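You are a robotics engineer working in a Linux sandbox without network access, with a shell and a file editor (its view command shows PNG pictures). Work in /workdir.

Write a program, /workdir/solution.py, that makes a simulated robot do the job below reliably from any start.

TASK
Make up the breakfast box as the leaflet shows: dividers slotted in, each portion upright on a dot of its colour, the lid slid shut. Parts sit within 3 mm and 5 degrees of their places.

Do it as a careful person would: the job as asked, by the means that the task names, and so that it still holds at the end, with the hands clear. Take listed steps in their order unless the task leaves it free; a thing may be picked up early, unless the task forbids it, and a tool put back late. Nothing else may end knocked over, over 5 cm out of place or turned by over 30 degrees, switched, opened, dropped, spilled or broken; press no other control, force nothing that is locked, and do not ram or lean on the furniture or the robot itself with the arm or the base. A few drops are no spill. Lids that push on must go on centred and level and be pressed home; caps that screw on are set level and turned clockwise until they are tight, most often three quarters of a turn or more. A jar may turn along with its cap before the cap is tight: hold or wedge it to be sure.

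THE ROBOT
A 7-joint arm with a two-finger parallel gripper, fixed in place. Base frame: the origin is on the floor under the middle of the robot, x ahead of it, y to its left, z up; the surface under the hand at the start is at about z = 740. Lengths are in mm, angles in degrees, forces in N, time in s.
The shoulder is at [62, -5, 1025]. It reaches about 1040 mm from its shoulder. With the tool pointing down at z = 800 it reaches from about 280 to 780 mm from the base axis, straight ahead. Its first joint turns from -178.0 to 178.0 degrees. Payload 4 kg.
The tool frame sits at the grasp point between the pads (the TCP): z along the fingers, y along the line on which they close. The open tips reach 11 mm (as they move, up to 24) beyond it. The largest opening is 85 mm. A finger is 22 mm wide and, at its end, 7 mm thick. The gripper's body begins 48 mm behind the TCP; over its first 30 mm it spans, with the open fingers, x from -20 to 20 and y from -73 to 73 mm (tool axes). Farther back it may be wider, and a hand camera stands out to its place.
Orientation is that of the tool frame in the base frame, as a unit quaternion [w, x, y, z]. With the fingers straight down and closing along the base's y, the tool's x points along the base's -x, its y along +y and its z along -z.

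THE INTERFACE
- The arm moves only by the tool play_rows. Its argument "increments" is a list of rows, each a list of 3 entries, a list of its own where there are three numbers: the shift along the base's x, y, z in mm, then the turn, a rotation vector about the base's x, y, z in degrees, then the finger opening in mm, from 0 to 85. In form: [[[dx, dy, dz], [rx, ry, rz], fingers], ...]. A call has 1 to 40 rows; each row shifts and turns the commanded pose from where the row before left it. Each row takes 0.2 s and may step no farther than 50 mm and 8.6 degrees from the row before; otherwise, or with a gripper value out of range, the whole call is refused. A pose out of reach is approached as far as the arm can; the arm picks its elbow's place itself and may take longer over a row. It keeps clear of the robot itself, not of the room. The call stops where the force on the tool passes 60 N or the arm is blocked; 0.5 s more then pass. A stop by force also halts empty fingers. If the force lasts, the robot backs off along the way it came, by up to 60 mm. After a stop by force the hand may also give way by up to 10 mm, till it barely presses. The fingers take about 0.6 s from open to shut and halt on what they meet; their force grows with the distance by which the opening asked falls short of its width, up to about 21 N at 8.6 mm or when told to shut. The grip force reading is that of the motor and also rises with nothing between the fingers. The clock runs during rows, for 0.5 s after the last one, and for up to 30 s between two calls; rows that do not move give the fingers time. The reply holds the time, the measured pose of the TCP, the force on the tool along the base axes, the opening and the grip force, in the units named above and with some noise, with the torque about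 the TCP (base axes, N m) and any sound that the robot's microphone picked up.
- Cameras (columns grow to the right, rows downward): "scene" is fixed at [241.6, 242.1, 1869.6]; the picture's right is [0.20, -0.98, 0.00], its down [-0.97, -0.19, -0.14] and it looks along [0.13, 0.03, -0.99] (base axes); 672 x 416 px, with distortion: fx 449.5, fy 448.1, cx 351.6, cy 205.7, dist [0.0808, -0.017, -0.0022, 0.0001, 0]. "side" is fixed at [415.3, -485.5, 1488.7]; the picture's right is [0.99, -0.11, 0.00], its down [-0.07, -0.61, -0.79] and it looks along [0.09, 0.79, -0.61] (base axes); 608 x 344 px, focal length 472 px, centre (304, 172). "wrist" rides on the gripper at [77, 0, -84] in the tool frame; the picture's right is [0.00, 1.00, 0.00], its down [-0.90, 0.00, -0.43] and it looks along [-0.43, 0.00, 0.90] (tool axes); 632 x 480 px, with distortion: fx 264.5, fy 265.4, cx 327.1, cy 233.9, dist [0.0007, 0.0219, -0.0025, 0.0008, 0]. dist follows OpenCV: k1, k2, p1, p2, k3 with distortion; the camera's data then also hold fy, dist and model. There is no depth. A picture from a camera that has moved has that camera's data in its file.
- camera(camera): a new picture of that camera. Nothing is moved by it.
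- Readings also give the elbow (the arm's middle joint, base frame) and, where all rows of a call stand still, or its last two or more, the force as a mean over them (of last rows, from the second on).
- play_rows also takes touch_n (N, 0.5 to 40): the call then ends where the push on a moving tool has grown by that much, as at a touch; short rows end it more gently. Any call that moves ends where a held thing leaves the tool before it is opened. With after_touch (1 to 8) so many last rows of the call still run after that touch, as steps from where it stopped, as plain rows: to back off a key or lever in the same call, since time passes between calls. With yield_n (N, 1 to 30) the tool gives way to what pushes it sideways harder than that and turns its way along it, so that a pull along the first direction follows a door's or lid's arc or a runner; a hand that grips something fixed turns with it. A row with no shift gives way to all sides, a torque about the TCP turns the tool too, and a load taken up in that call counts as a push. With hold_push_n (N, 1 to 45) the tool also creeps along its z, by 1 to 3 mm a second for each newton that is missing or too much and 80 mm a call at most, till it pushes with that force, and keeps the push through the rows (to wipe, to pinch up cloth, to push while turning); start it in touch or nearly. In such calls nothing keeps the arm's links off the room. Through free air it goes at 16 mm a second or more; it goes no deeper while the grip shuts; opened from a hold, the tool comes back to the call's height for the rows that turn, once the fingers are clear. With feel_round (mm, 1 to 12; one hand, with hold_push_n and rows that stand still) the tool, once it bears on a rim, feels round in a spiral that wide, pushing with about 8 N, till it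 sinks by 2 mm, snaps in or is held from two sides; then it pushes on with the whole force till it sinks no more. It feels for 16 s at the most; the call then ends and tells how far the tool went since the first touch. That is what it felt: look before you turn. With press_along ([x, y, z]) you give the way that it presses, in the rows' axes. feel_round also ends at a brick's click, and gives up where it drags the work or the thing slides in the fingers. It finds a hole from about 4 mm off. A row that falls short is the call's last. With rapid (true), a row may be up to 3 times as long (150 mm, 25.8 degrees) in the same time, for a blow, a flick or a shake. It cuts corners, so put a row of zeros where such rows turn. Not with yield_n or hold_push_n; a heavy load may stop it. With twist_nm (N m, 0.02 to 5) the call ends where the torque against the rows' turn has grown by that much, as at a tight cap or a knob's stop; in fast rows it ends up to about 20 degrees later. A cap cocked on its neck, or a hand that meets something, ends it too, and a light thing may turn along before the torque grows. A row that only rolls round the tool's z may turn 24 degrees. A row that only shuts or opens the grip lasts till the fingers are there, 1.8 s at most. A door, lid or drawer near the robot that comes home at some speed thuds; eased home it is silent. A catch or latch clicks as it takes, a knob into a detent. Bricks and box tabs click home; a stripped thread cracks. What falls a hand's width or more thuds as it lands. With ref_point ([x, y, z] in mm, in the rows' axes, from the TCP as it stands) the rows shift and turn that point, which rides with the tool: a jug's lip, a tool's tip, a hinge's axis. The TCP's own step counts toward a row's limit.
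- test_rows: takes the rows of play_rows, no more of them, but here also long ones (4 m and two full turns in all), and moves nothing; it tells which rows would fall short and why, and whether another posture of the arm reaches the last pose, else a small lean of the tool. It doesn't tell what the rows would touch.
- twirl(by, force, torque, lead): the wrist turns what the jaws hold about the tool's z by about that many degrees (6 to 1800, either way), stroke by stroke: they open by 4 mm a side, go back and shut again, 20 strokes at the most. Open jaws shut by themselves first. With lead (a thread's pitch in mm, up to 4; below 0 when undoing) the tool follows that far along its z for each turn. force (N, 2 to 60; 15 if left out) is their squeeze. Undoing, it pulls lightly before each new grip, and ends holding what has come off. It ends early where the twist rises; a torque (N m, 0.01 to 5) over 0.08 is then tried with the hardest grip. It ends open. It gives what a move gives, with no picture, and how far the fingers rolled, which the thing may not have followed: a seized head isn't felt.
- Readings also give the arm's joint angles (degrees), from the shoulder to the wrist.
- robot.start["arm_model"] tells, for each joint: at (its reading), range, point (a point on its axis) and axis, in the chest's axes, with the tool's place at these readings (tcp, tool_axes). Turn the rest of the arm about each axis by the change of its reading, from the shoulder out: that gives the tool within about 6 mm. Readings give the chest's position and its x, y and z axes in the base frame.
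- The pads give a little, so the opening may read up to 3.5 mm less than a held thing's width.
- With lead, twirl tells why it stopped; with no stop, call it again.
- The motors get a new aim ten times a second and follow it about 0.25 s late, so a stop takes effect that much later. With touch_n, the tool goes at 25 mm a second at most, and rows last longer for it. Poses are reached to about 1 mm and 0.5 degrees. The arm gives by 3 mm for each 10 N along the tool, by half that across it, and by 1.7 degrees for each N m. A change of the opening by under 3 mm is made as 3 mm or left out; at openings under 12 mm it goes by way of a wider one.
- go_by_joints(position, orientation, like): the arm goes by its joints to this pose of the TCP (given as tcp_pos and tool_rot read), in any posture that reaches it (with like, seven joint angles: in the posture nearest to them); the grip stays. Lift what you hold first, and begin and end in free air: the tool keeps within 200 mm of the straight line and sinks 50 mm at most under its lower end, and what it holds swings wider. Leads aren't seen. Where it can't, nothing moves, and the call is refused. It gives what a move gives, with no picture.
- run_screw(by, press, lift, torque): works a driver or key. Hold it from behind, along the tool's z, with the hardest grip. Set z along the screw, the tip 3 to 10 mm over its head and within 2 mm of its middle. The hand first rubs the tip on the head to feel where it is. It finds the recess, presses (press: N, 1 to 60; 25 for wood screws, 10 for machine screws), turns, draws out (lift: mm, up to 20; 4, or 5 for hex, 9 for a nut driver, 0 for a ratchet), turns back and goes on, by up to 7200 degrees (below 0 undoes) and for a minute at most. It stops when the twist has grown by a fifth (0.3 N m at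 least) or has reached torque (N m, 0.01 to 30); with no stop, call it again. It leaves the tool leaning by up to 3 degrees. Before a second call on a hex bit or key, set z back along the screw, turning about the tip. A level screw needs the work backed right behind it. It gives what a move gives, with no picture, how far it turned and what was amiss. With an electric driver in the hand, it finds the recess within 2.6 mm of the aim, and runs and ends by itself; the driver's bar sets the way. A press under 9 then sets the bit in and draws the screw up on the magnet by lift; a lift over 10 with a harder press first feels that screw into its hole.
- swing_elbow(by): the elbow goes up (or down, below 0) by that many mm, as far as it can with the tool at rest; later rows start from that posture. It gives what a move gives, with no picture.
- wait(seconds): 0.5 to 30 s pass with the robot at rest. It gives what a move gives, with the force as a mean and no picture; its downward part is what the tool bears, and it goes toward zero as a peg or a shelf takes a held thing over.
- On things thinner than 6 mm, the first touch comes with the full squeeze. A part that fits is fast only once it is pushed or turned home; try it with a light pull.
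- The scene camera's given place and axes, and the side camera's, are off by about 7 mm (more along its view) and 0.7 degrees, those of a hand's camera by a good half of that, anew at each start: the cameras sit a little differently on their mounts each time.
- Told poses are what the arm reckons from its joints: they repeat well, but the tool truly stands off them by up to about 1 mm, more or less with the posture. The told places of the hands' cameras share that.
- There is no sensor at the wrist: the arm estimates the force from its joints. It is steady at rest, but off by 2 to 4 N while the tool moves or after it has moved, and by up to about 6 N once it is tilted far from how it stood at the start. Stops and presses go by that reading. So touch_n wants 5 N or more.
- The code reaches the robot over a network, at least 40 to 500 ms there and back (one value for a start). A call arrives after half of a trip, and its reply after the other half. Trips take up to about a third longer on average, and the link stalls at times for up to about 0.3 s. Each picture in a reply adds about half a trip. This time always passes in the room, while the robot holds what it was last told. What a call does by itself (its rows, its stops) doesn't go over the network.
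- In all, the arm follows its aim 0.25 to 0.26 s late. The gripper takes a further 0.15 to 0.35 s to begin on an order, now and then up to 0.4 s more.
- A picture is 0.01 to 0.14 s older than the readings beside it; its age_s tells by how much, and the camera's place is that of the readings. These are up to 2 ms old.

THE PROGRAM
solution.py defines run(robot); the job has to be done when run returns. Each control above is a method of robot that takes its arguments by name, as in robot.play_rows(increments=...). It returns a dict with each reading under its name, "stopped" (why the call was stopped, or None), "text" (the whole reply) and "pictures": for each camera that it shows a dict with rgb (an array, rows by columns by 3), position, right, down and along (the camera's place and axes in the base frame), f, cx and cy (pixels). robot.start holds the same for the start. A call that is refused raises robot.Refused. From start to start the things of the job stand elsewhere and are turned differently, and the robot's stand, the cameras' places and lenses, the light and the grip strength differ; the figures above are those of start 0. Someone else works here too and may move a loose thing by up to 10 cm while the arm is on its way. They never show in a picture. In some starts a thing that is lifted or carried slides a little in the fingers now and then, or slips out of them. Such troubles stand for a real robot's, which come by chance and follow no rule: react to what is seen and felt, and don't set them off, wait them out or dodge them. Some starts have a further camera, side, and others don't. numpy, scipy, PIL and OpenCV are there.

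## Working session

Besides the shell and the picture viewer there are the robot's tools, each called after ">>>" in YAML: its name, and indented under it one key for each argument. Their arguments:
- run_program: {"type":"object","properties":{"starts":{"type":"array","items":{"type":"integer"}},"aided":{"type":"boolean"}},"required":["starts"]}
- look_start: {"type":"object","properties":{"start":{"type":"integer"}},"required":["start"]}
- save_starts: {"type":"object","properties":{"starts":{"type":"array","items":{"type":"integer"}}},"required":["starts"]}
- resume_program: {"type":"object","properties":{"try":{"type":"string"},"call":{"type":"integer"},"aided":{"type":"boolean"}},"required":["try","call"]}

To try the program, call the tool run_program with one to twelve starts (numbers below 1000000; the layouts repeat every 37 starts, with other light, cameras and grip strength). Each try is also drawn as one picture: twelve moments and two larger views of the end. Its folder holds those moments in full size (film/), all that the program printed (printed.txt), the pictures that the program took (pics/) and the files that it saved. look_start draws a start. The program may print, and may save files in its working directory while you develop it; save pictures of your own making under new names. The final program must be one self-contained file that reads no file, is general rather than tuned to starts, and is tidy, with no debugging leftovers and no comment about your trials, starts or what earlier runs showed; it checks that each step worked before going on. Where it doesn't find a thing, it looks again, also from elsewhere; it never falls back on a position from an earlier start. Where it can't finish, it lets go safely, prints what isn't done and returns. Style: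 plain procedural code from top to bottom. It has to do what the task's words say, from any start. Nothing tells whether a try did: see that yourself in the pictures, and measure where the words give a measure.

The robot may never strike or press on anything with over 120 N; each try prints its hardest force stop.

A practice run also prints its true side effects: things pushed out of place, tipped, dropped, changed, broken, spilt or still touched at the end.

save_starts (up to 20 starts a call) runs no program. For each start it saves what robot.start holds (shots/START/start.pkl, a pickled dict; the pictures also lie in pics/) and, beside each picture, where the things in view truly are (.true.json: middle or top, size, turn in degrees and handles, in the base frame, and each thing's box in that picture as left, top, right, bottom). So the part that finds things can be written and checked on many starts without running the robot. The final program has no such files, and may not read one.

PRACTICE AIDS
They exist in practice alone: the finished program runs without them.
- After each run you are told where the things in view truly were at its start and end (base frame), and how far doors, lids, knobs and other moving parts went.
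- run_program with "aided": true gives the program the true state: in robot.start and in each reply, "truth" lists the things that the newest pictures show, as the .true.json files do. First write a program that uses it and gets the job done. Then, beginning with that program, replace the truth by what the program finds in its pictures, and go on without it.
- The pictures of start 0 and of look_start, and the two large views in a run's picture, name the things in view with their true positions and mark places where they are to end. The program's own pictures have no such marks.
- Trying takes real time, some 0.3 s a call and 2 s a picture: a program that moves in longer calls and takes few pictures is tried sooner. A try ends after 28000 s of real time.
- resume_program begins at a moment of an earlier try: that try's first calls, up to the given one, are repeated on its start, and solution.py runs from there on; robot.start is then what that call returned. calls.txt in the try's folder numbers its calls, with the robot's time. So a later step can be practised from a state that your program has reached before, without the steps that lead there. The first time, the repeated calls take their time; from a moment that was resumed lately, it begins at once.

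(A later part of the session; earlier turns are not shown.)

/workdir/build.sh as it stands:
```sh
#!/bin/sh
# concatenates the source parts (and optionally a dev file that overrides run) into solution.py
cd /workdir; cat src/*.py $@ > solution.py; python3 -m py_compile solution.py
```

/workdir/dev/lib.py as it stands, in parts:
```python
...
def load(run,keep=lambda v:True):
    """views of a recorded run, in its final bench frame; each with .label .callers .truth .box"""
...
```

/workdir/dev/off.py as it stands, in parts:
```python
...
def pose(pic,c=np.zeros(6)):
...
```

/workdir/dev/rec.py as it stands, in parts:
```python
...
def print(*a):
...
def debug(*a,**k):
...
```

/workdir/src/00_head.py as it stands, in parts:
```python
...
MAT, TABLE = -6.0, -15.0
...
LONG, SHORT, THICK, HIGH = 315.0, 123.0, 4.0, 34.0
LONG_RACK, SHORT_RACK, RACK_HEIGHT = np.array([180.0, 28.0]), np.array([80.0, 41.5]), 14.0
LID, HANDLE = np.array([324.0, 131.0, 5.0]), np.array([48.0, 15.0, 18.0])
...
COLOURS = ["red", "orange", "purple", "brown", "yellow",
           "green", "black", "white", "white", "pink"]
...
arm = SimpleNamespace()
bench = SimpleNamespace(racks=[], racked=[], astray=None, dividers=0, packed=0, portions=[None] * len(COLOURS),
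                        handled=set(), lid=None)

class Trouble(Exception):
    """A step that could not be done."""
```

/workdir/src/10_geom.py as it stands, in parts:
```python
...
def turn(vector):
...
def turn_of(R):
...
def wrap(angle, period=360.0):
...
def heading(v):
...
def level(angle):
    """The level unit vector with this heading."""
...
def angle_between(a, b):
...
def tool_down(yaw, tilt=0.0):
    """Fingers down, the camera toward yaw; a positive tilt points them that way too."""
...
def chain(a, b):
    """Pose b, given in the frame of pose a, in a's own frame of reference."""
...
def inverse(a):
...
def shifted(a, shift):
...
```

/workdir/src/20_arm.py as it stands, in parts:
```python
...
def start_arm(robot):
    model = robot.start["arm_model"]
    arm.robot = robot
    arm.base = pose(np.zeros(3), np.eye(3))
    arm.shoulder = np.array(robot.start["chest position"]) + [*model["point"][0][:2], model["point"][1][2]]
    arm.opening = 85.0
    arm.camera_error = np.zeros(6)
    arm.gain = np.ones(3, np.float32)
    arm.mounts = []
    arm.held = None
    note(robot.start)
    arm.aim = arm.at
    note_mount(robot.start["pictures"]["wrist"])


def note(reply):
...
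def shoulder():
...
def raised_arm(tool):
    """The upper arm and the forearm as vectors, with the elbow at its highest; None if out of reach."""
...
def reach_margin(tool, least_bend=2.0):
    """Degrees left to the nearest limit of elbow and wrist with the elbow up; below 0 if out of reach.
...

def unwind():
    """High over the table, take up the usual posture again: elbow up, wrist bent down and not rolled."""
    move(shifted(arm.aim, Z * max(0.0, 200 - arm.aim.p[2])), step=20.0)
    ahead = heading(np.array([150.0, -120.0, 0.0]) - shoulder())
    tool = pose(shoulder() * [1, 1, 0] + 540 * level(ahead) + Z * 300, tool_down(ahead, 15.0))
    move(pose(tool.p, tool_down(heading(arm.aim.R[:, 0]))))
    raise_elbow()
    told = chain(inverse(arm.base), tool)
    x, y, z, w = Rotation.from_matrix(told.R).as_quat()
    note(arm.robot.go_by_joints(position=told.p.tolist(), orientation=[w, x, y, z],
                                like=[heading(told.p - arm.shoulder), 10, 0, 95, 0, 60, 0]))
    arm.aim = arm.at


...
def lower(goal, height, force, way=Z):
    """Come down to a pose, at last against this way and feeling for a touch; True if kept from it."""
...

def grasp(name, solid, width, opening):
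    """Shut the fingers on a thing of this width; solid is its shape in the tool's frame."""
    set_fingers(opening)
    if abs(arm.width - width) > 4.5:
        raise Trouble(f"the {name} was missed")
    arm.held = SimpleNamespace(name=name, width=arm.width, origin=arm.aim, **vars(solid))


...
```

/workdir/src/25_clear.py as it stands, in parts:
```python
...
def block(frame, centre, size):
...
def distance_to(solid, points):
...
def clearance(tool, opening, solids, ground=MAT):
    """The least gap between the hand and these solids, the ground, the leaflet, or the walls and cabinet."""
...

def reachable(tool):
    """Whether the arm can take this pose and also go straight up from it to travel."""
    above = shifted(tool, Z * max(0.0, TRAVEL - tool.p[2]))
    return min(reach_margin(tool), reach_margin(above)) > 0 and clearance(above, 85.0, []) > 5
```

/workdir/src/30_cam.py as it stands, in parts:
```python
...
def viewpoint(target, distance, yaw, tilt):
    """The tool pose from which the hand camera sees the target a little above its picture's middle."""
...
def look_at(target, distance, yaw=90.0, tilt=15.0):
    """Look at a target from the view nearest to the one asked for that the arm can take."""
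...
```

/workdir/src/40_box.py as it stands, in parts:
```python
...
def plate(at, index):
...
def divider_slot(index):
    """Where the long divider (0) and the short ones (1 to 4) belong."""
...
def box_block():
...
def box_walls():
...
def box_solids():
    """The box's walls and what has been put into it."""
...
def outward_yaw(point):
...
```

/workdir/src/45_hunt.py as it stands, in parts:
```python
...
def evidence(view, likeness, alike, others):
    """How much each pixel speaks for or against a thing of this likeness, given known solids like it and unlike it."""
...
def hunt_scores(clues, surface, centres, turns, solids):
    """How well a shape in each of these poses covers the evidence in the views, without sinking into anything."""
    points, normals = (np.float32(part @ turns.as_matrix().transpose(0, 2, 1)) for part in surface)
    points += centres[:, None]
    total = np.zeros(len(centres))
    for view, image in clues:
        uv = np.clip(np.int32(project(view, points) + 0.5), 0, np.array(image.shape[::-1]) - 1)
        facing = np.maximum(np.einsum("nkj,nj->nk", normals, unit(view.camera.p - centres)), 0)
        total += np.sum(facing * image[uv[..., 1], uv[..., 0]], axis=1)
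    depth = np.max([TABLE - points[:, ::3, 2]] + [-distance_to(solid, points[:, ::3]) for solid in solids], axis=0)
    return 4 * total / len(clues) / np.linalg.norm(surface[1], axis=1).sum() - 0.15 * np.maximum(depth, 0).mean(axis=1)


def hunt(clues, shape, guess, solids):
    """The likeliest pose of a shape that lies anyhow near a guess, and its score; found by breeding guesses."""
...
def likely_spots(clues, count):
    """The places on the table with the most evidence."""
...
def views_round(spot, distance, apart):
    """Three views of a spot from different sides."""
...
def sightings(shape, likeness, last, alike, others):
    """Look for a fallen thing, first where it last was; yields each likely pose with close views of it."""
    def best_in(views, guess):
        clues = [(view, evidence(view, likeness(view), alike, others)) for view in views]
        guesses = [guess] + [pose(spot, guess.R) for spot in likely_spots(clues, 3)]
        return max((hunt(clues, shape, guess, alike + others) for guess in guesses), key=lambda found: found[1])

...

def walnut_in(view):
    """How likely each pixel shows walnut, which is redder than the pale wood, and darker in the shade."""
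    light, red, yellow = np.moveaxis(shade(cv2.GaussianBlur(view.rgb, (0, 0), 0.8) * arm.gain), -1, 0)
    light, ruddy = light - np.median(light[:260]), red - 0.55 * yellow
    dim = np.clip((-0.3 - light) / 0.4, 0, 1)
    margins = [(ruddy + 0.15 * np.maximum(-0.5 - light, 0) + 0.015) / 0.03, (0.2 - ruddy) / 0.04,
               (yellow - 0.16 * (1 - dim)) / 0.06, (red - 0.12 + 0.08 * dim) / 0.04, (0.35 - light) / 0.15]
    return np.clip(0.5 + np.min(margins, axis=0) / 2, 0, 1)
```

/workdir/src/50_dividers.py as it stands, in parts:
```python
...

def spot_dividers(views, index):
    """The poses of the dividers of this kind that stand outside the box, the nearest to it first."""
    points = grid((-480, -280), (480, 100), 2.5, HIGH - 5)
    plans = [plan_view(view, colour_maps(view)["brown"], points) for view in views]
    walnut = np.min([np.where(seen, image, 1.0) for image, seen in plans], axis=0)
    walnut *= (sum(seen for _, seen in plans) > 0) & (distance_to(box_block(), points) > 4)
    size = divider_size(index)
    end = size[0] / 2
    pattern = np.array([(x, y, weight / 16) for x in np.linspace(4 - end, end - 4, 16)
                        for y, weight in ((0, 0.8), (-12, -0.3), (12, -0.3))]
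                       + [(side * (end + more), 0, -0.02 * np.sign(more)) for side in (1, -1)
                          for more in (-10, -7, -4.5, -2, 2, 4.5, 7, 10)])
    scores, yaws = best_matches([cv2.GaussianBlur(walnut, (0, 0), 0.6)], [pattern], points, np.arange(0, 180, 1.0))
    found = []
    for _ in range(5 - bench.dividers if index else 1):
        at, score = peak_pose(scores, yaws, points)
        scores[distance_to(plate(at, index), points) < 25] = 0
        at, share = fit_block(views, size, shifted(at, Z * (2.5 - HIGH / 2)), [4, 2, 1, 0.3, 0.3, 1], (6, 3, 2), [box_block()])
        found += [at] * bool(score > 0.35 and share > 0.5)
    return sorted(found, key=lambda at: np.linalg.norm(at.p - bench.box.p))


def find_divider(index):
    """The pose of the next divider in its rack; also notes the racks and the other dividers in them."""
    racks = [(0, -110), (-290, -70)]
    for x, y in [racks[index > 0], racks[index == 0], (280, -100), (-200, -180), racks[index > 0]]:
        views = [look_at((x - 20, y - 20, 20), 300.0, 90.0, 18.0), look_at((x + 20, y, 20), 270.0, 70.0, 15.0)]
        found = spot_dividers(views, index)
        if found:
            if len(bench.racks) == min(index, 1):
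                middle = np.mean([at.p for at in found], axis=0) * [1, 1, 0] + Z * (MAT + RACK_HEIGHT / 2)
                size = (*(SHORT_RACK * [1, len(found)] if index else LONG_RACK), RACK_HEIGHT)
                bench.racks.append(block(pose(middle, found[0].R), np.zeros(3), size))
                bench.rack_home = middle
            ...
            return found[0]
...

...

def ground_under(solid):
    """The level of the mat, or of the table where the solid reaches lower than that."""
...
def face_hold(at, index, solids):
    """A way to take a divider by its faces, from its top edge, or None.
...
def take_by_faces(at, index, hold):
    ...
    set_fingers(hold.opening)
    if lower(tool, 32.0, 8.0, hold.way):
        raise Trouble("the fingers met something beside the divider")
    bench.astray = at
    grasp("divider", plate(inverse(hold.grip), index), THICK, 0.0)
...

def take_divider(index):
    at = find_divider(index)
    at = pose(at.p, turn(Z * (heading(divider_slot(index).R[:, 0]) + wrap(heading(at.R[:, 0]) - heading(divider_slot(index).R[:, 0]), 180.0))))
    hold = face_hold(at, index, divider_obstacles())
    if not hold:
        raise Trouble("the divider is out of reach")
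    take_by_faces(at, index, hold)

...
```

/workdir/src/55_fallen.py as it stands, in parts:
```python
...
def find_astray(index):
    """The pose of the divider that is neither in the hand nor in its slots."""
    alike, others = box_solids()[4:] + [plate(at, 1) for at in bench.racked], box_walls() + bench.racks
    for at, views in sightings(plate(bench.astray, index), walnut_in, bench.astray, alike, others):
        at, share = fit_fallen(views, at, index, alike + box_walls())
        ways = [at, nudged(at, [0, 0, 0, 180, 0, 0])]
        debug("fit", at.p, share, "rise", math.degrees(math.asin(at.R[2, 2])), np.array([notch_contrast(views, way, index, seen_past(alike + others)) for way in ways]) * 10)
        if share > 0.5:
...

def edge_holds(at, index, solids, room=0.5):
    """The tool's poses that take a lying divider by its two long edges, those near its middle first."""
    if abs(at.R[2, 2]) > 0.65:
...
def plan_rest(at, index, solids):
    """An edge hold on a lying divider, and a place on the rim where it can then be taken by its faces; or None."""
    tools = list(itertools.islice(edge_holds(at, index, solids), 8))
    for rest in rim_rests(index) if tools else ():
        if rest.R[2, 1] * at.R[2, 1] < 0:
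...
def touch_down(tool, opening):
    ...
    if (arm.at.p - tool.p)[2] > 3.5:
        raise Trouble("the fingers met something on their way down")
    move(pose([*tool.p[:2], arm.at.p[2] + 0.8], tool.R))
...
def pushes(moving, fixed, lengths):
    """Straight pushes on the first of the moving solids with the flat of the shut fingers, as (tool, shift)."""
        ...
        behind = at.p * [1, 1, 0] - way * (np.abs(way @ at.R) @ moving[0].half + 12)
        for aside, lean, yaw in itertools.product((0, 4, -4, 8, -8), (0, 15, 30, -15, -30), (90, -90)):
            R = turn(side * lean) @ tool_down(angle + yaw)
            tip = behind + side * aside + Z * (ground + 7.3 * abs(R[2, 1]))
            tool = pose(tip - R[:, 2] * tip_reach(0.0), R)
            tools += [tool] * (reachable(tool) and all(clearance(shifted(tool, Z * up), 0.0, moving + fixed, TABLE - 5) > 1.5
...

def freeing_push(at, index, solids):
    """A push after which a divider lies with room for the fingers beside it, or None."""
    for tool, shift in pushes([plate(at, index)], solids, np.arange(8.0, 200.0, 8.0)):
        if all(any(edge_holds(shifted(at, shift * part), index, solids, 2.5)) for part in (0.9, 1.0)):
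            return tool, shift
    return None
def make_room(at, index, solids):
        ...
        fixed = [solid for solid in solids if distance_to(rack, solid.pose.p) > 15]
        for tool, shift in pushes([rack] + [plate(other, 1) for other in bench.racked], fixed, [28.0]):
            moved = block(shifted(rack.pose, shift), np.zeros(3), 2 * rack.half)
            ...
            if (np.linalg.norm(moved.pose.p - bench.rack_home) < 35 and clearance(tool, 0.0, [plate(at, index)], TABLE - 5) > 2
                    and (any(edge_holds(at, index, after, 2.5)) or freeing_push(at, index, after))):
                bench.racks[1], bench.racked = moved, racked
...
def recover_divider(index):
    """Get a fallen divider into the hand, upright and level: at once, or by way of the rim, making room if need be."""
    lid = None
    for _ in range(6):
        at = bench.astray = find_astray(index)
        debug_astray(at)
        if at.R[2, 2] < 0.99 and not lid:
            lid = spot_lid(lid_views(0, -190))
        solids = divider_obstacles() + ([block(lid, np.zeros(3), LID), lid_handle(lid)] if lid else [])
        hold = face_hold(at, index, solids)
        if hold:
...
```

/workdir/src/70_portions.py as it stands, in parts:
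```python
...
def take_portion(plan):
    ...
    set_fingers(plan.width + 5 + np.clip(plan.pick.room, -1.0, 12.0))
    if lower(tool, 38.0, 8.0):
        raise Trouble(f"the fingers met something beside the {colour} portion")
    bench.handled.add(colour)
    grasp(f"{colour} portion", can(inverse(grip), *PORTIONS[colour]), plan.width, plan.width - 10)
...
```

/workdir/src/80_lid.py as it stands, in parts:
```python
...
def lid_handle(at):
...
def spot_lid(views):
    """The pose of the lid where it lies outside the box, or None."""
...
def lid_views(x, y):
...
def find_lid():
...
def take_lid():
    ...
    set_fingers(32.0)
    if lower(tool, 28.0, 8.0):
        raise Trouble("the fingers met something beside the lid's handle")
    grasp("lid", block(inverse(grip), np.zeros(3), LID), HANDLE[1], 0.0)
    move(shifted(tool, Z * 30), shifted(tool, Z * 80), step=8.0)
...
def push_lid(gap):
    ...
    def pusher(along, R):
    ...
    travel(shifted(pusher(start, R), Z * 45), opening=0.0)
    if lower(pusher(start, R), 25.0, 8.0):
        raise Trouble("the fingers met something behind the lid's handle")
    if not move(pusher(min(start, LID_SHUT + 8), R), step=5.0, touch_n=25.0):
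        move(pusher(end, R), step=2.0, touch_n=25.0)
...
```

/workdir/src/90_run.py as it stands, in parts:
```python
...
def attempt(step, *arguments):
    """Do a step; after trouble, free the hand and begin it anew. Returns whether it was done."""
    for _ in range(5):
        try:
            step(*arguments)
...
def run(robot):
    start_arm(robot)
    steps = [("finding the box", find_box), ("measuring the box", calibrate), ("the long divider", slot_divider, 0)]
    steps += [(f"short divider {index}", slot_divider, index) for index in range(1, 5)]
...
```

View /workdir/runs/038_start6/film.png

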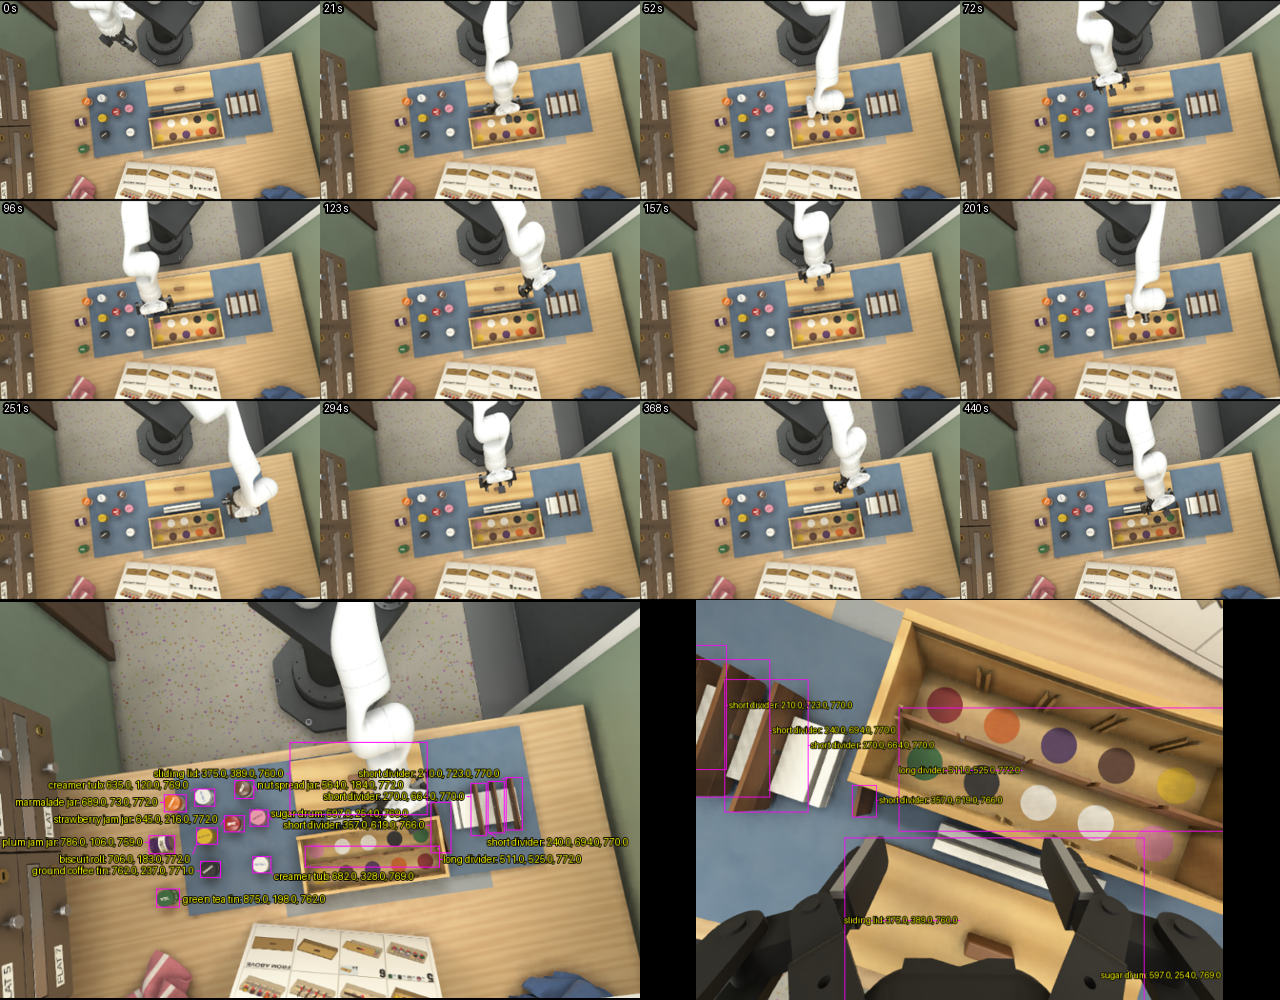

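```bash
cd /workdir && cat dev/t51.py dev/lib.py mont.py; ls runs/038_start6/film runs/038_start6/pics | head -30
```

```text
exec(open('/workdir/dev/lib.py').read())
run=sys.argv[1]; idx=eval(sys.argv[2])
V=[v for v in load(run) if 'views_round' in v.callers or 'sightings' in v.callers or 'find_astray' in v.callers]
ims=[]; ev=[]
for k in idx:
    v=V[k]; ims.append(bgr(v.rgb)[20:330,130:520]); ev.append(bgr(np.dstack([walnut_in(v)*255]*3))[20:330,130:520])
mont(ims+ev,len(idx),'/workdir/v/a.png',0.9)
import glob, sys, pickle, json, os
sys.path.append('/workdir'); from mont import mont
for f in sorted(glob.glob('/workdir/src/*.py')): exec(compile(open(f).read(), f, 'exec'))
np.set_printoptions(precision=2, suppress=True, linewidth=170)
def shot(s):
    d=pickle.load(open(f'/workdir/shots/{s}/start.pkl','rb'))
    start_arm(SimpleNamespace(start=d))
    things=json.load(open(f'/workdir/shots/{s}/pics/000_scene.true.json'))['things']
    ld=things[0]; A=turn(Z*ld['yaw'])
    return d, things, pose(np.array(ld['centre'])*[1,1,0]+A@[0,98,755],A)
def bgr(a): return np.clip(a,0,255).astype(np.uint8)[:,:,::-1].copy()
def load(run,keep=lambda v:True):
    """views of a recorded run, in its final bench frame; each with .label .callers .truth .box"""
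    folder=glob.glob(f'/workdir/runs/{run}*')[0]; d=pickle.load(open(folder+'/views.pkl','rb'))
    files=sorted((f for f in glob.glob(folder+'/pics/*.png') if not os.path.basename(f).startswith('000_')),key=lambda f:int(os.path.basename(f).split('_')[0]))
    vars(arm).update(d['arm']); vars(bench).update(d['bench'])
    out=[]
    for l in d['views']:
        v=SimpleNamespace(maps=None,**l); 
        if 'rgb' in l: v.rgb=cv2.imdecode(np.frombuffer(l['rgb'],np.uint8),1).astype(np.float32)
        else:
            v.file=f"{folder}/pics/000_{l['n']}.png" if isinstance(l['n'],str) else files[l['n']]
            v.rgb=cv2.imread(v.file)[:,:,::-1].astype(np.float32) if keep(v) else None
        out.append(aimed(v,arm.camera_error))
    return out
def true_pose(t): return chain(arm.base,pose(t['centre'],turn(Z*t['yaw'])))
def draw(im,view,pts,col=(0,255,0),sc=1):
    for u,w in project(view,pts).reshape(-1,2):
        if abs(u)<2000 and abs(w)<2000: cv2.circle(im,(int(((u+.5)*sc-.5)*16),int(((w+.5)*sc-.5)*16)),10,col,-1,cv2.LINE_AA,4)
    return im
RUNS=('009_start17','009_start6')+tuple('010_start'+r for r in ('31','23','15','34','33','7','19','26'))
NAMES={'stra':'red','marm':'orange','plum':'purple','nut ':'brown','bisc':'yellow','gree':'green','grou':'black','crea':'white','suga':'pink'}
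def true_portions(truth):
    out=[]
    for t in truth:
        if t['name'][:4] in NAMES:
            P=true_pose(t); a=Z
            if t['tilt']>60: a=P.R[:,1]*np.sign(P.R[0,1])
            elif t['tilt']>5: a=turn(Y*t['tilt'])@Z
            out.append((NAMES[t['name'][:4]],P.p,a,t['size'][0]/2,t['size'][2],t['tilt']))
    return out
def white_gain(V):
    b=bench.box; bench.box=pose(np.zeros(3),np.eye(3)); balance_colours([v for v in V if v.label=='cal']); bench.box=b; return arm.gain
def debug(*a,**k): print(*[round(float(x),2) if isinstance(x,(float,np.floating)) else x for x in a])
def debug_truth(i): pass
def debug_held(*a): pass
def debug_lag(*a): pass
def debug_astray(*a): pass
import cv2, numpy as np, sys
def mont(files, cols, out, scale=1.0):
    ims=[cv2.imread(f) if isinstance(f,str) else f for f in files]
    ims=[cv2.resize(i,None,fx=scale,fy=scale,interpolation=cv2.INTER_CUBIC if scale>1 else cv2.INTER_AREA) for i in ims]
    h=max(i.shape[0] for i in ims); w=max(i.shape[1] for i in ims)
    rows=(len(ims)+cols-1)//cols
    M=np.zeros((rows*h,cols*w,3),np.uint8)
    for k,i in enumerate(ims):
        M[k//cols*h:k//cols*h+i.shape[0],k%cols*w:k%cols*w+i.shape[1]]=i
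    cv2.imwrite(out,M)
if __name__=='__main__':
    mont(sys.argv[4:],int(sys.argv[2]),sys.argv[1],float(sys.argv[3]))
runs/038_start6/film:
00_0s.png
01_21s.png
02_52s.png
03_72s.png
04_96s.png
05_123s.png
06_157s.png
07_201s.png
08_251s.png
09_294s.png
10_368s.png
11_440s.png

runs/038_start6/pics:
000_scene.json
000_scene.png
000_side.json
000_side.png
000_wrist.json
000_wrist.png
004_wrist.json
004_wrist.png
009_wrist.json
009_wrist.png
013_wrist.json
013_wrist.png
017_wrist.json
017_wrist.png
022_wrist.json
```

```bash
cd /workdir && grep -l "slipped" runs/*/printed.txt | while read f; do echo "== $f"; grep -n "slipped" $f | cut -c1-100; done; for r in runs/030_*; do echo "=== $r"; grep -E "left the tool|held|Trouble|Not done|made up" $r/debug.txt | cut -c1-150 | head -14; done
```

```text
== runs/024_start33/printed.txt
8:Trouble: the red portion slipped out of the fingers
== runs/029_start33/printed.txt
24:Trouble: the green portion slipped out of the fingers
== runs/030_start42/printed.txt
1:s2 Trouble: the divider slipped out of the fingers
== runs/030_start54/printed.txt
1:p2 Trouble: the purple portion slipped out of the fingers
== runs/030_start60/printed.txt
1:s0 Trouble: the divider slipped out of the fingers
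3:s0 Trouble: the divider slipped out of the fingers
4:s3 Trouble: the divider slipped out of the fingers
5:s3 Trouble: the divider slipped out of the fingers
=== runs/030_start42
   STOP s2 146.1 play_rows stopped in row 5: the held thing left the tool; the commande [-144.  -60.  124.]
Trouble: the divider slipped out of the fingers
Trouble: no divider was found
Trouble: no divider was found
Trouble: no divider was found
Trouble: no divider was found
Trouble: no divider was found
Not done: short divider 4, the red portion, the orange portion, the purple portion, the brown portion, the yellow portion, the green portion, the blac
=== runs/030_start51
p0 held red po 0.57 [-1.5  0.3  2.6] [ 0.  -0.2 -0. ] true-seen [ 1.3  0.1 -1.8]
p1 held orange 0.57 [-0.9  0.4  2.7] [ 0.  -0.2 -0. ] true-seen [ 1.3 -0.2 -0.9]
p4 held yellow 0.68 [-1.1  0.3  2.7] [0.  0.3 0. ] true-seen [ 1.4 -0.5 -1.8]
p6 held black  0.65 [-0.4  0.3  2.7] [ 0.   0.4 -0. ] true-seen [ 1.4  0.2 -2.3]
The breakfast box is made up.
=== runs/030_start54
p2 held purple 0.51 [-1.   0.3  2.7] [-0.  -0.2 -0. ] true-seen [ 0.9  0.3 -0.5]
   STOP p2 412.6 play_rows stopped in row 5: the held thing left the tool; the commande [489.   9. 125.]
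Trouble: the purple portion slipped out of the fingers
p2 held purple 0.58 [ 0.1 -0.1  0.1] [-0.  0.  0.] true-seen [-1.1  0.3  2.9]
p3 held brown  0.45 [-0.6 -0.2 -0. ] [0. 0. 0.] true-seen [-0.5 -0.   1.9]
p8 held white  0.51 [-0.1  0.2  3. ] [ 0. -0. -0.] true-seen [-0.2 -0.4  0.6]
Trouble: the lid did not run into its grooves
The breakfast box is made up.
=== runs/030_start56
Trouble: the red portion was missed
p2 held purple 0.48 [-0.5  0.4  0.1] [-0.  0. -0.] true-seen [ 0.2 -0.7  0.8]
p2 held purple 0.42 [-0.1 -0.1  0.1] [ 0.  0. -0.] true-seen [ 0.3 -0.5  1.2]
p2 held purple 0.64 [-1.2  0.1  2.3] [-0.  -0.3  0. ] true-seen [ 0.9 -0.1 -2.2]
The breakfast box is made up.
=== runs/030_start58
p4 held yellow 0.35 [0.  0.4 0.1] [-0.  0. -0.] true-seen [-4.6 -2.8  4.5]
p4 held yellow 0.29 [0.1 0.1 0.1] [ 0. -0. -0.] true-seen [-5.1 -3.3  5.4]
Trouble: there is no way to take the yellow portion
Trouble: the yellow portion was not found
Trouble: the yellow portion was not found
Trouble: the yellow portion was not found
Trouble: the yellow portion was not found
Not done: the yellow portion, the green portion, the black portion, the white portion, the white portion, the pink portion, the lid
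=== runs/030_start60
   STOP s0 66.8 play_rows stopped in row 5: the held thing left the tool; the commande [ -1. -99.  68.]
Trouble: the divider slipped out of the fingers
Trouble: the divider is no longer where it was
   STOP s0 108.1 play_rows stopped in row 5: the held thing left the tool; the commande [ -3. -99.  68.]
Trouble: the divider slipped out of the fingers
   STOP s3 263.8 play_rows stopped in row 5: the held thing left the tool; the commande [-269.  -90.   62.]
Trouble: the divider slipped out of the fingers
   STOP s3 290.8 play_rows stopped in row 8: the held thing left the tool; the commande [-115.  -48.  123.]
Trouble: the divider slipped out of the fingers
Trouble: the divider is no longer where it was
Trouble: the divider is no longer where it was
Trouble: the divider is no longer where it was
Trouble: the divider is no longer where it was
Trouble: the divider is no longer where it was
=== runs/030_start68
p4 held yellow 0.37 [ 0.8 -0.3  0.1] [-0. -0.  0.] true-seen [-6.4 -3.2  4.8]
p4 held yellow 0.4 [ 0.4 -0.4 -0. ] [-0. -0. -0.] true-seen [-7.2 -3.2  5.5]
Trouble: the black portion is no longer where it was
The breakfast box is made up.
=== runs/030_start71
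Trouble: the purple portion was missed
p3 held brown  0.42 [-0.7 -0.4  2.9] [-0.  -0.3  0. ] true-seen [ 2.9  0.4 -1.4]
p3 held brown  0.49 [ 0.1  0.1 -0. ] [-0. -0. -0.] true-seen [ 2.7 -0.6 -1.1]
p7 held white  0.56 [ 1.2 -0.5  0.2] [-0.  0. -0.] true-seen [-3.2  0.2  2.4]
p7 held white  0.35 [ 0.1 -0.1 -0.1] [ 0. -0. -0.] true-seen [-3.7  0.3  1.8]
The breakfast box is made up.
```

```bash
cd /workdir && python3 dev/t51.py 038_start51 '(0,1,2)' && cp v/a.png v/b.png && python3 dev/t51.py 038_start6 '(0,1,2)' && python3 mont.py v/a.png 1 1.0 v/b.png v/a.png
```

```text
(no output)
```

View /workdir/v/a.png

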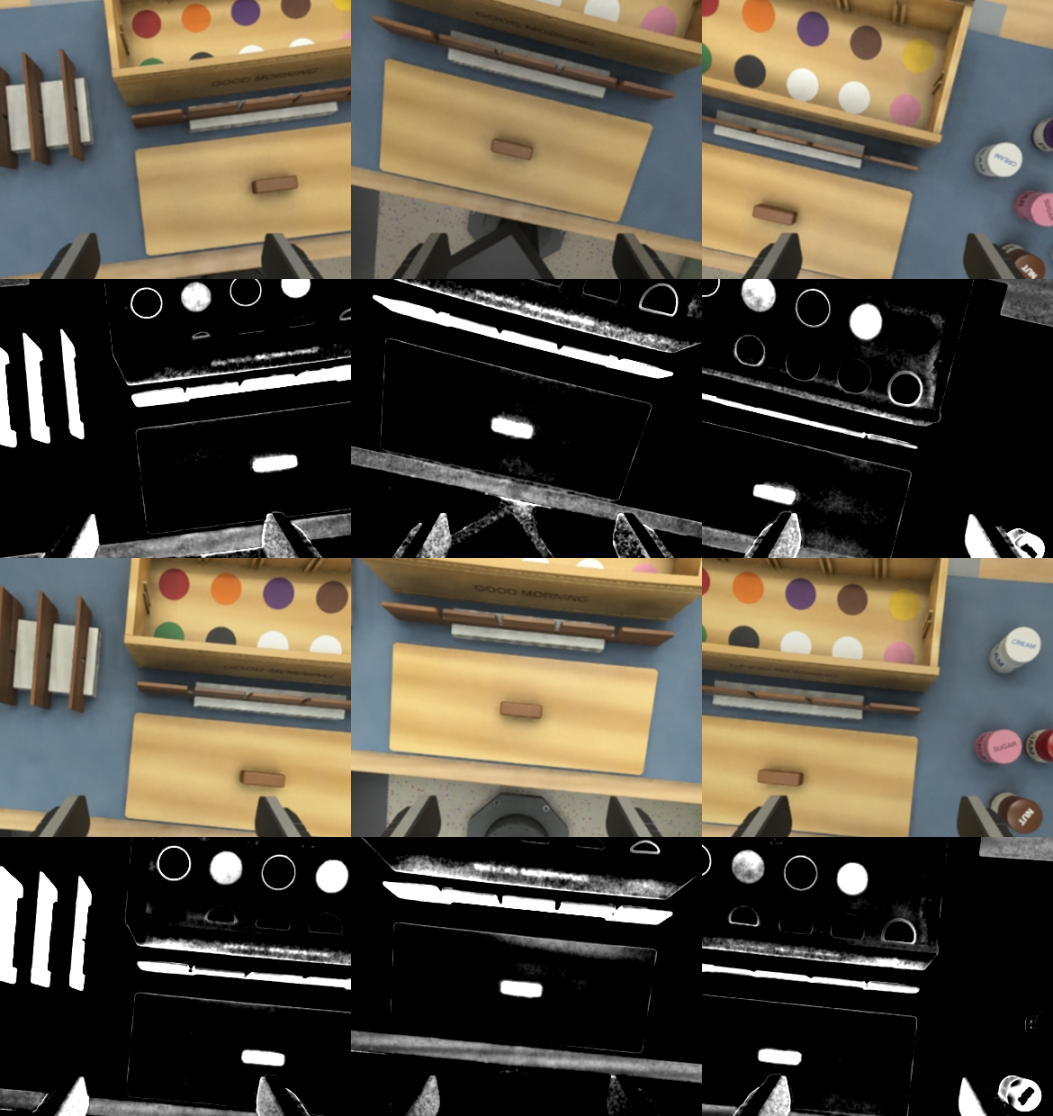

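```bash
cd /workdir && cat > dev/t52.py <<'E'
exec(open('/workdir/dev/lib.py').read())
V=load('038_start51',lambda v:False)
print('shoulder',shoulder())
def cand(target,distance,yaw,tilt):
    changes = itertools.product(range(-180, 180, 10), range(-20, 55, 5), range(0, 121, 20))
    for more, lean, farther in sorted(changes, key=lambda c: abs(c[0]) + 2 * abs(c[1] - tilt) + c[2] / 2):
        tool = viewpoint(np.asarray(target, float), distance + farther, yaw + more, lean)
        if tool.p[2] > 100 and reach_margin(tool, 20.0) > 2 and clearance(tool, 85.0, []) > 15: return tool,more,lean,farther
for spot in ([-280,-120,0],[0,-180,0]):
    spot=np.array(spot,float); ahead=outward_yaw(spot)
    for shift, angle in ((1.0, 90), (0.75, 180), (1.0, -90)):
        t,*r=cand(spot+110*shift*level(ahead+angle),300,ahead,30); u,f=raised_arm(t)
        print(t.p,r,'base',chain(inverse(arm.base),t).p,'wrist',(u+f),np.hypot(*(u+f)[:2]),'elbow',angle_between(u,f),'wr',angle_between(f,t.R[:,2]))
for v in V[-12:]:
    if v.tool: 
        u,f=raised_arm(v.tool) or (Z,Z); print(v.time,v.tool.p,v.joints,round(np.hypot(*(u+f)[:2])),round(angle_between(u,f)))
import glob,pickle
J=[]
for f in glob.glob('/workdir/runs/03*/views.pkl'):
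    J+=[l['joints'] for l in pickle.load(open(f,'rb'))['views']]
J=np.array(J); print(len(J),np.percentile(J[:,3],[50,90,99,99.9,100]))
E
python3 dev/t52.py; grep -n "130\.\|129\.\|128\." runs/038_start51/calls.txt | head -5 | cut -c1-250
```

```text
shoulder [ 102.15 -540.7   269.77]
[-298.15 -263.97  184.91] [0, 25, 0] base [-27.06 478.78 939.94] wrist [-312.36  179.91  195.64] 360.46502473109376 elbow 114.01396285673182 wr 25.977712551020318
[-172.34 -238.88  192.43] [0, 20, 0] base [ 79.61 407.5  947.46] wrist [-203.31  223.46  213.49] 302.11406181090666 elbow 121.70242407285944 wr 29.83427442753207
[-135.31 -116.05  184.91] [0, 25, 0] base [192.68 468.12 939.94] wrist [-149.51  327.83  195.64] 360.3175055819634 elbow 114.03917935305206 wr 25.953206541072174
[-133.06 -316.67  175.99] [-30, 30, 0] base [ 52.34 324.73 931.01] wrist [-273.14   74.    174.25] 282.9877612388412 elbow 128.70764375642275 wr 48.37465165215808
[ -54.45 -338.17  175.99] [-60, 30, 0] base [ 92.7  253.93 931.01] wrist [-264.46   91.56  174.25] 279.8630207208771 elbow 129.1975214688006 wr 58.47745855846253
[ 122.18 -208.61  198.49] [0, 15, 0] base [309.19 220.55 953.51] wrist [ 41.85 255.02 227.67] 258.4291055529339 elbow 126.4727573216773 wr 38.91460589684129
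368.0 [ -39.   -184.34  172.58] [42.8, 10.6, -32.6, 126.0, 27.4, 28.9, -43.4] 282 127
370.6 [  45.83 -224.68  178.47] [27.5, 2.9, -32.0, 130.2, 10.2, 33.3, -24.0] 243 131
373.5 [ 138.98 -158.72  173.43] [-2.6, 12.1, -42.5, 125.7, 7.1, 26.2, 9.1] 282 127
380.9 [ -90.66 -112.78  185.13] [52.6, 17.3, -26.5, 116.1, 34.6, 28.8, -48.6] 344 117
384.4 [  29.36 -157.26  193.14] [22.7, 8.5, -36.2, 123.6, 11.4, 29.6, -11.1] 283 125
388.0 [124.92 -72.02 184.9 ] [7.2, 19.5, -37.5, 115.6, 12.5, 25.0, 5.0] 345 117
394.7 [-345.65 -225.82  215.46] [81.0, 22.5, -30.1, 105.3, 39.2, 30.9, -45.8] 395 106
397.5 [-244.11 -199.83  223.61] [58.5, 17.4, -40.3, 110.0, 24.7, 33.5, -22.5] 355 111
402.4 [-221.41  -98.73  214.46] [57.2, 22.2, -27.0, 105.2, 10.4, 25.6, 2.6] 397 106
407.8 [-297.76 -263.44  184.35] [89.5, 18.5, -19.3, 113.5, 30.8, 28.4, -43.8] 360 114
411.4 [-172.31 -238.64  192.31] [61.5, 10.3, -29.0, 121.2, 11.3, 29.8, -10.7] 301 122
414.3 [-134.97 -115.78  184.7 ] [45.7, 20.0, -30.1, 113.3, 8.1, 25.0, 8.4] 360 114
1515 [ 96.3  120.8  130.6  132.72 134.1 ]
84:84 130.1 s play_rows
```

```bash
cd /workdir && cp -r src src_bak3 && python3 - <<'E'
import re
def sub(f,a,b,n=1):
    s=open(f).read(); assert s.count(a)>=1,(f,a); open(f,'w').write(s.replace(a,b) if n==0 else s.replace(a,b,n))
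# ---- shunning of poses that failed
sub('src/20_arm.py','''    arm.held = None
    note(robot.start)''','''    arm.held = None
    arm.shunned = []
    note(robot.start)''')
sub('src/20_arm.py','''            unwind()
    raise Trouble(f"the arm did not''','''            unwind()
    arm.shunned.append((goal, 70.0))
    raise Trouble(f"the arm did not''')
sub('src/20_arm.py','''def grasp(name, solid''','''def reach_down(tool, height, name, way=Z):
    """Come down to take a thing; a pose at which the fingers meet something is not tried again."""
    if lower(tool, height, 8.0, way):
        arm.shunned.append((tool, 10.0))
        raise Trouble(f"the fingers met something beside the {name}")


def grasp(name, solid''')
sub('src/25_clear.py','''def reachable(tool):''','''def shunned(tool):
    """Whether a pose is much like one that has failed in this step."""
    return any(np.linalg.norm(tool.p - failed.p) + np.linalg.norm(turn_of(tool.R @ failed.R.T)) / 2 < radius
               for failed, radius in arm.shunned)


def reachable(tool):''')
sub('src/25_clear.py','''    return min(reach_margin(tool), reach_margin(above)) > 0 and clearance(above, 85.0, []) > 5''',
'''    return (min(reach_margin(tool), reach_margin(above)) > 0 and clearance(above, 85.0, []) > 5
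            and not shunned(tool) and not shunned(above))''')
sub('src/30_cam.py','''clearance(tool, 85.0, []) > 15:''','''clearance(tool, 85.0, []) > 15 and not shunned(tool):''')
sub('src/50_dividers.py','''    if lower(tool, 32.0, 8.0, hold.way):
        raise Trouble("the fingers met something beside the divider")
''','''    reach_down(tool, 32.0, "divider", hold.way)
''')
sub('src/70_portions.py','''    if lower(tool, 38.0, 8.0):
        raise Trouble(f"the fingers met something beside the {colour} portion")
''','''    reach_down(tool, 38.0, f"{colour} portion")
''')
sub('src/80_lid.py','''    if lower(tool, 28.0, 8.0):
        raise Trouble("the fingers met something beside the lid's handle")
''','''    reach_down(tool, 28.0, "lid's handle")
''')
sub('src/80_lid.py','''    if lower(pusher(start, R), 25.0, 8.0):
        raise Trouble("the fingers met something behind the lid's handle")
''','''    reach_down(pusher(start, R), 25.0, "lid's handle")
''')
sub('src/55_fallen.py','''        raise Trouble("the fingers met something on their way down")''','''        arm.shunned.append((tool, 10.0))
        raise Trouble("the fingers met something on their way down")''')
sub('src/90_run.py','''    for _ in range(5):
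''','''    arm.shunned = []
    for _ in range(12):
''')
# ---- hunt
sub('src/45_hunt.py','''    """How well a shape in each of these poses covers the evidence in the views, without sinking into anything."""''',
'''    """How well a shape in each of these poses covers the evidence in the views, neither sunk into anything nor afloat."""''')
sub('src/45_hunt.py','''    depth = np.max([TABLE - points[:, ::3, 2]] + [-distance_to(solid, points[:, ::3]) for solid in solids], axis=0)
    return 4 * total / len(clues) / np.linalg.norm(surface[1], axis=1).sum() - 0.15 * np.maximum(depth, 0).mean(axis=1)
''','''    points = points[:, ::3]
    gaps = np.min([points[..., 2] - TABLE] + [distance_to(solid, points) for solid in solids], axis=0)
    props = np.minimum(gaps, points[..., 2] - MAT)
    afloat = np.max([np.where((points - centres[:, None]) @ side > -8, props, 50).min(axis=1)
                     for side in (X, -X, Y, -Y)], axis=0)
    return (4 * total / len(clues) / np.linalg.norm(surface[1], axis=1).sum()
            - 0.15 * np.maximum(-gaps, 0).mean(axis=1) - 0.025 * np.maximum(afloat - 10, 0))
''')
s=open('src/45_hunt.py').read()
a=s.index('    def best_in(views, guess):'); b=s.index('def walnut_in')
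s=s[:a]+'''    def clues_round(spot, distance, apart):
        return [(view, evidence(view, likeness(view), alike, others)) for view in views_round(spot, distance, apart)]

    for spot in (last.p * [1, 1, 0], bench.box.p, (-280, -120, 0), (0, -170, 0), (280, -100, 0)):
        clues, tried = clues_round(np.array(spot, float), 300.0, 110.0), []
        guesses = [last] + [pose(spot, last.R) for spot in likely_spots(clues, 4)]
        for at, score in sorted((hunt(clues, shape, guess, alike + others) for guess in guesses), key=lambda found: -found[1]):
            debug("far", at.p, score)
            if score > 0.15 and len(tried) < 2 and all(np.linalg.norm(at.p - other) > 40 for other in tried):
                tried.append(at.p)
                close = clues_round(at.p, 160.0 + 0.7 * shape.half.max(), 90.0)
                at, score = hunt(close, shape, at, alike + others)
                debug("near", at.p, score)
                if score > 0.15:
                    yield at, [view for view, _ in close]


'''+s[b:]
open('src/45_hunt.py','w').write(s)
# ---- dividers: survey
s=open('src/50_dividers.py').read()
a=s.index('def find_divider(index):'); b=s.index('def ground_under')
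s=s[:a]+'''def find_dividers(index):
    """The poses of the dividers of this kind that stand in their rack, the nearest to the box first."""
    racks = [(0, -110), (-290, -70)]
    for x, y in [racks[index > 0], racks[index == 0], (280, -100), (-200, -180), racks[index > 0]]:
        views = [look_at((x - 20, y - 20, 20), 300.0, 90.0, 18.0), look_at((x + 20, y, 20), 270.0, 70.0, 15.0)]
        found = spot_dividers(views, index)
        if found:
            return found
    raise Trouble("no divider was found")


def find_parts():
    """Note where the racks, the short dividers and the lid are."""
    bench.racks = []
    for index in (0, 1):
        bench.racked = find_dividers(index)
        middle = np.mean([at.p for at in bench.racked], axis=0) * [1, 1, 0] + Z * (MAT + RACK_HEIGHT / 2)
        size = (*(SHORT_RACK * [1, len(bench.racked)] if index else LONG_RACK) + 3, RACK_HEIGHT)
        bench.racks.append(block(pose(middle, bench.racked[0].R), np.zeros(3), size))
    bench.rack_home = middle
    bench.loose_lid = find_lid()


def racked_plates():
    return [plate(at, 1) for at in bench.racked]


def lid_solids(at):
    return [block(at, np.zeros(3), LID), lid_handle(at)]


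def divider_obstacles():
    return box_solids() + bench.racks + racked_plates() + lid_solids(bench.loose_lid)


'''+s[b:]
a=s.index('def take_divider(index):'); b=s.index('    hold = face_hold(at, index, divider_obstacles())')
s=s[:a]+'''def take_divider(index):
    at, *others = find_dividers(index)
    if index:
        bench.racked = others
    square = heading(divider_slot(index).R[:, 0])
    at = pose(at.p, turn(Z * (square + wrap(heading(at.R[:, 0]) - square, 180.0))))
'''+s[b:]
open('src/50_dividers.py','w').write(s)
sub('src/90_run.py','''("measuring the box", calibrate), ("the long divider", slot_divider, 0)]''','''("measuring the box", calibrate), ("finding the parts", find_parts),
             ("the long divider", slot_divider, 0)]''')
sub('src/00_head.py','''bench = SimpleNamespace(racks=[], racked=[], astray=None, dividers=0, packed=0, portions=[None] * len(COLOURS),
                        handled=set(), lid=None)''','''bench = SimpleNamespace(astray=None, dividers=0, packed=0, portions=[None] * len(COLOURS), handled=set(), lid=None)''')
# ---- fallen
f='src/55_fallen.py'
sub(f,'''    alike, others = box_solids()[4:] + [plate(at, 1) for at in bench.racked], box_walls() + bench.racks
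''','''    lid, handle = lid_solids(bench.loose_lid)
    alike, others = box_solids()[4:] + racked_plates() + [handle], box_walls() + bench.racks + [lid]
''')
sub(f,'math.degrees(math.asin(at.R[2, 2]))','90 - angle_between(at.R[:, 2], Z)')
sub(f,'''    """The tool's poses that take a lying divider by its two long edges, those near its middle first."""''','''    """The tool's poses that take a lying divider by its two long edges with this room, those near its middle first."""''')
sub(f,'def edge_holds(at, index, solids, room=0.5):','def edge_holds(at, index, solids, room):')
sub(f,'''    tools = list(itertools.islice(edge_holds(at, index, solids), 8))
''','''    tools = [tool for room in (2.5, 0.5) for tool in itertools.islice(edge_holds(at, index, solids, room), 6)]
''')
sub(f,'''        for aside, lean, yaw in itertools.product((0, 4, -4, 8, -8), (0, 15, 30, -15, -30), (90, -90)):
            R = turn(side * lean) @ tool_down(angle + yaw)
            tip = behind + side * aside + Z * (ground + 7.3 * abs(R[2, 1]))
''','''        for roll, aside, lean, yaw in itertools.product((0, 15, -15), (0, 4, -4, 8, -8), (0, 15, 30, -15, -30), (90, -90)):
            R = turn(side * lean + way * roll) @ tool_down(angle + yaw)
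            tip = behind + side * aside + Z * (ground + np.abs(R[2, :2]) @ (11.0, 7.3))
''')
sub(f,'''    """A push after which a divider lies with room for the fingers beside it, or None."""
    for tool, shift in pushes([plate(at, index)], solids, np.arange(8.0, 200.0, 8.0)):
        if all(any(edge_holds(shifted(at, shift * part), index, solids, 2.5)) for part in (0.9, 1.0)):
''','''    """A push after which a divider has room for the fingers beside it, or None."""
    for tool, shift in pushes([plate(at, index)], solids, np.arange(8.0, 200.0, 8.0)):
        if all(has_room(shifted(at, shift * part), index, solids) for part in (0.85, 1.0)):
''')
sub(f,'''def freeing_push(''','''def has_room(at, index, solids):
    return any(edge_holds(at, index, solids, 2.5)) or (at.R[2, 2] > 0.6 and face_hold(at, index, solids))


def freeing_push(''')
sub(f,'''[rack] + [plate(other, 1) for other in bench.racked], fixed''','''[rack] + racked_plates(), fixed''')
sub(f,'''(any(edge_holds(at, index, after, 2.5)) or freeing_push''','''(has_room(at, index, after) or freeing_push''')
sub(f,'''    lid = None
    for _ in range(6):''','''    for _ in range(6):''')
sub(f,'''        if at.R[2, 2] < 0.99 and not lid:
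            lid = spot_lid(lid_views(0, -190))
        solids = divider_obstacles() + ([block(lid, np.zeros(3), LID), lid_handle(lid)] if lid else [])
''','''        solids = divider_obstacles()
''')
E
grep -n "for rack in bench.racks" -A12 src/55_fallen.py; sed -i 's/    arm.gain = np.ones(3, np.float32)/&/' src/20_arm.py; sed -i 's/^    vars(arm).update(d\[.arm.\]); /    arm.shunned=[]; vars(arm).update(d["arm"]); /' dev/lib.py; ./build.sh dev/rec.py dev/drops.py
```

```text
162:    for rack in bench.racks[1:]:
163-        fixed = [solid for solid in solids if distance_to(rack, solid.pose.p) > 15]
164-        for tool, shift in pushes([rack] + racked_plates(), fixed, [28.0]):
165-            moved = block(shifted(rack.pose, shift), np.zeros(3), 2 * rack.half)
166-            racked = [shifted(other, shift) for other in bench.racked]
167-            after = fixed + [moved] + [plate(other, 1) for other in racked]
168-            if (np.linalg.norm(moved.pose.p - bench.rack_home) < 35 and clearance(tool, 0.0, [plate(at, index)], TABLE - 5) > 2
169-                    and (has_room(at, index, after) or freeing_push(at, index, after))):
170-                bench.racks[1], bench.racked = moved, racked
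171-                return push(tool, shift)
172-    raise Trouble("the fallen divider cannot be taken")
173-
174-
```

```bash
cd /workdir && python3 - <<'E'
def sub(f,a,b,n=1):
    s=open(f).read(); assert s.count(a)>=1,(f,a); open(f,'w').write(s.replace(a,b) if n==0 else s.replace(a,b,n))
f='src/50_dividers.py'
sub(f,'''def spot_dividers(views, index):
    """The poses of the dividers of this kind that stand outside the box, the nearest to it first."""''','''def spot_dividers(views, index, taken):
    """The poses of the dividers of this kind that stand outside the solids that are taken, the nearest to the box first."""''')
sub(f,'''(distance_to(box_block(), points) > 4)''','''np.all([distance_to(solid, points) > 4 for solid in taken], axis=0)''')
sub(f,'''range(5 - bench.dividers if index else 1)''','''range(min(4, 5 - bench.dividers) if index else 1)''')
sub(f,'''def find_dividers(index):''','''def find_dividers(index, taken=()):''')
sub(f,'''spot_dividers(views, index)
''','''spot_dividers(views, index, [box_block(), *taken])
''')
s=open(f).read()
a=s.index('def find_parts():'); b=s.index('def racked_plates')
s=s[:a]+'''def rack_under(dividers, size):
    middle = np.mean([at.p for at in dividers], axis=0) * [1, 1, 0] + Z * (MAT + RACK_HEIGHT / 2)
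    return block(pose(middle, dividers[0].R), np.zeros(3), (*size + 3, RACK_HEIGHT))


def find_parts():
    """Note where the racks, the short dividers and the lid are."""
    long, = find_dividers(0)
    bench.racked = find_dividers(1, [block(long, np.zeros(3), (LONG + 10, 25, HIGH))])
    if len(bench.racked) < 4:
        raise Trouble("not all short dividers were found")
    bench.racks = [rack_under([long], LONG_RACK), rack_under(bench.racked, SHORT_RACK)]
    bench.rack_home = bench.racks[1].pose.p
    bench.loose_lid = find_lid()


'''+s[b:]
open(f,'w').write(s)
sub('src/00_head.py','np.array([80.0, 41.5])','np.array([80.0, 166.0])')
E
grep -n "SHORT_RACK" src/*.py; ./build.sh dev/rec.py dev/drops.py
```

```text
src/00_head.py:26:LONG_RACK, SHORT_RACK, RACK_HEIGHT = np.array([180.0, 28.0]), np.array([80.0, 166.0]), 14.0
src/50_dividers.py:54:    bench.racks = [rack_under([long], LONG_RACK), rack_under(bench.racked, SHORT_RACK)]
```

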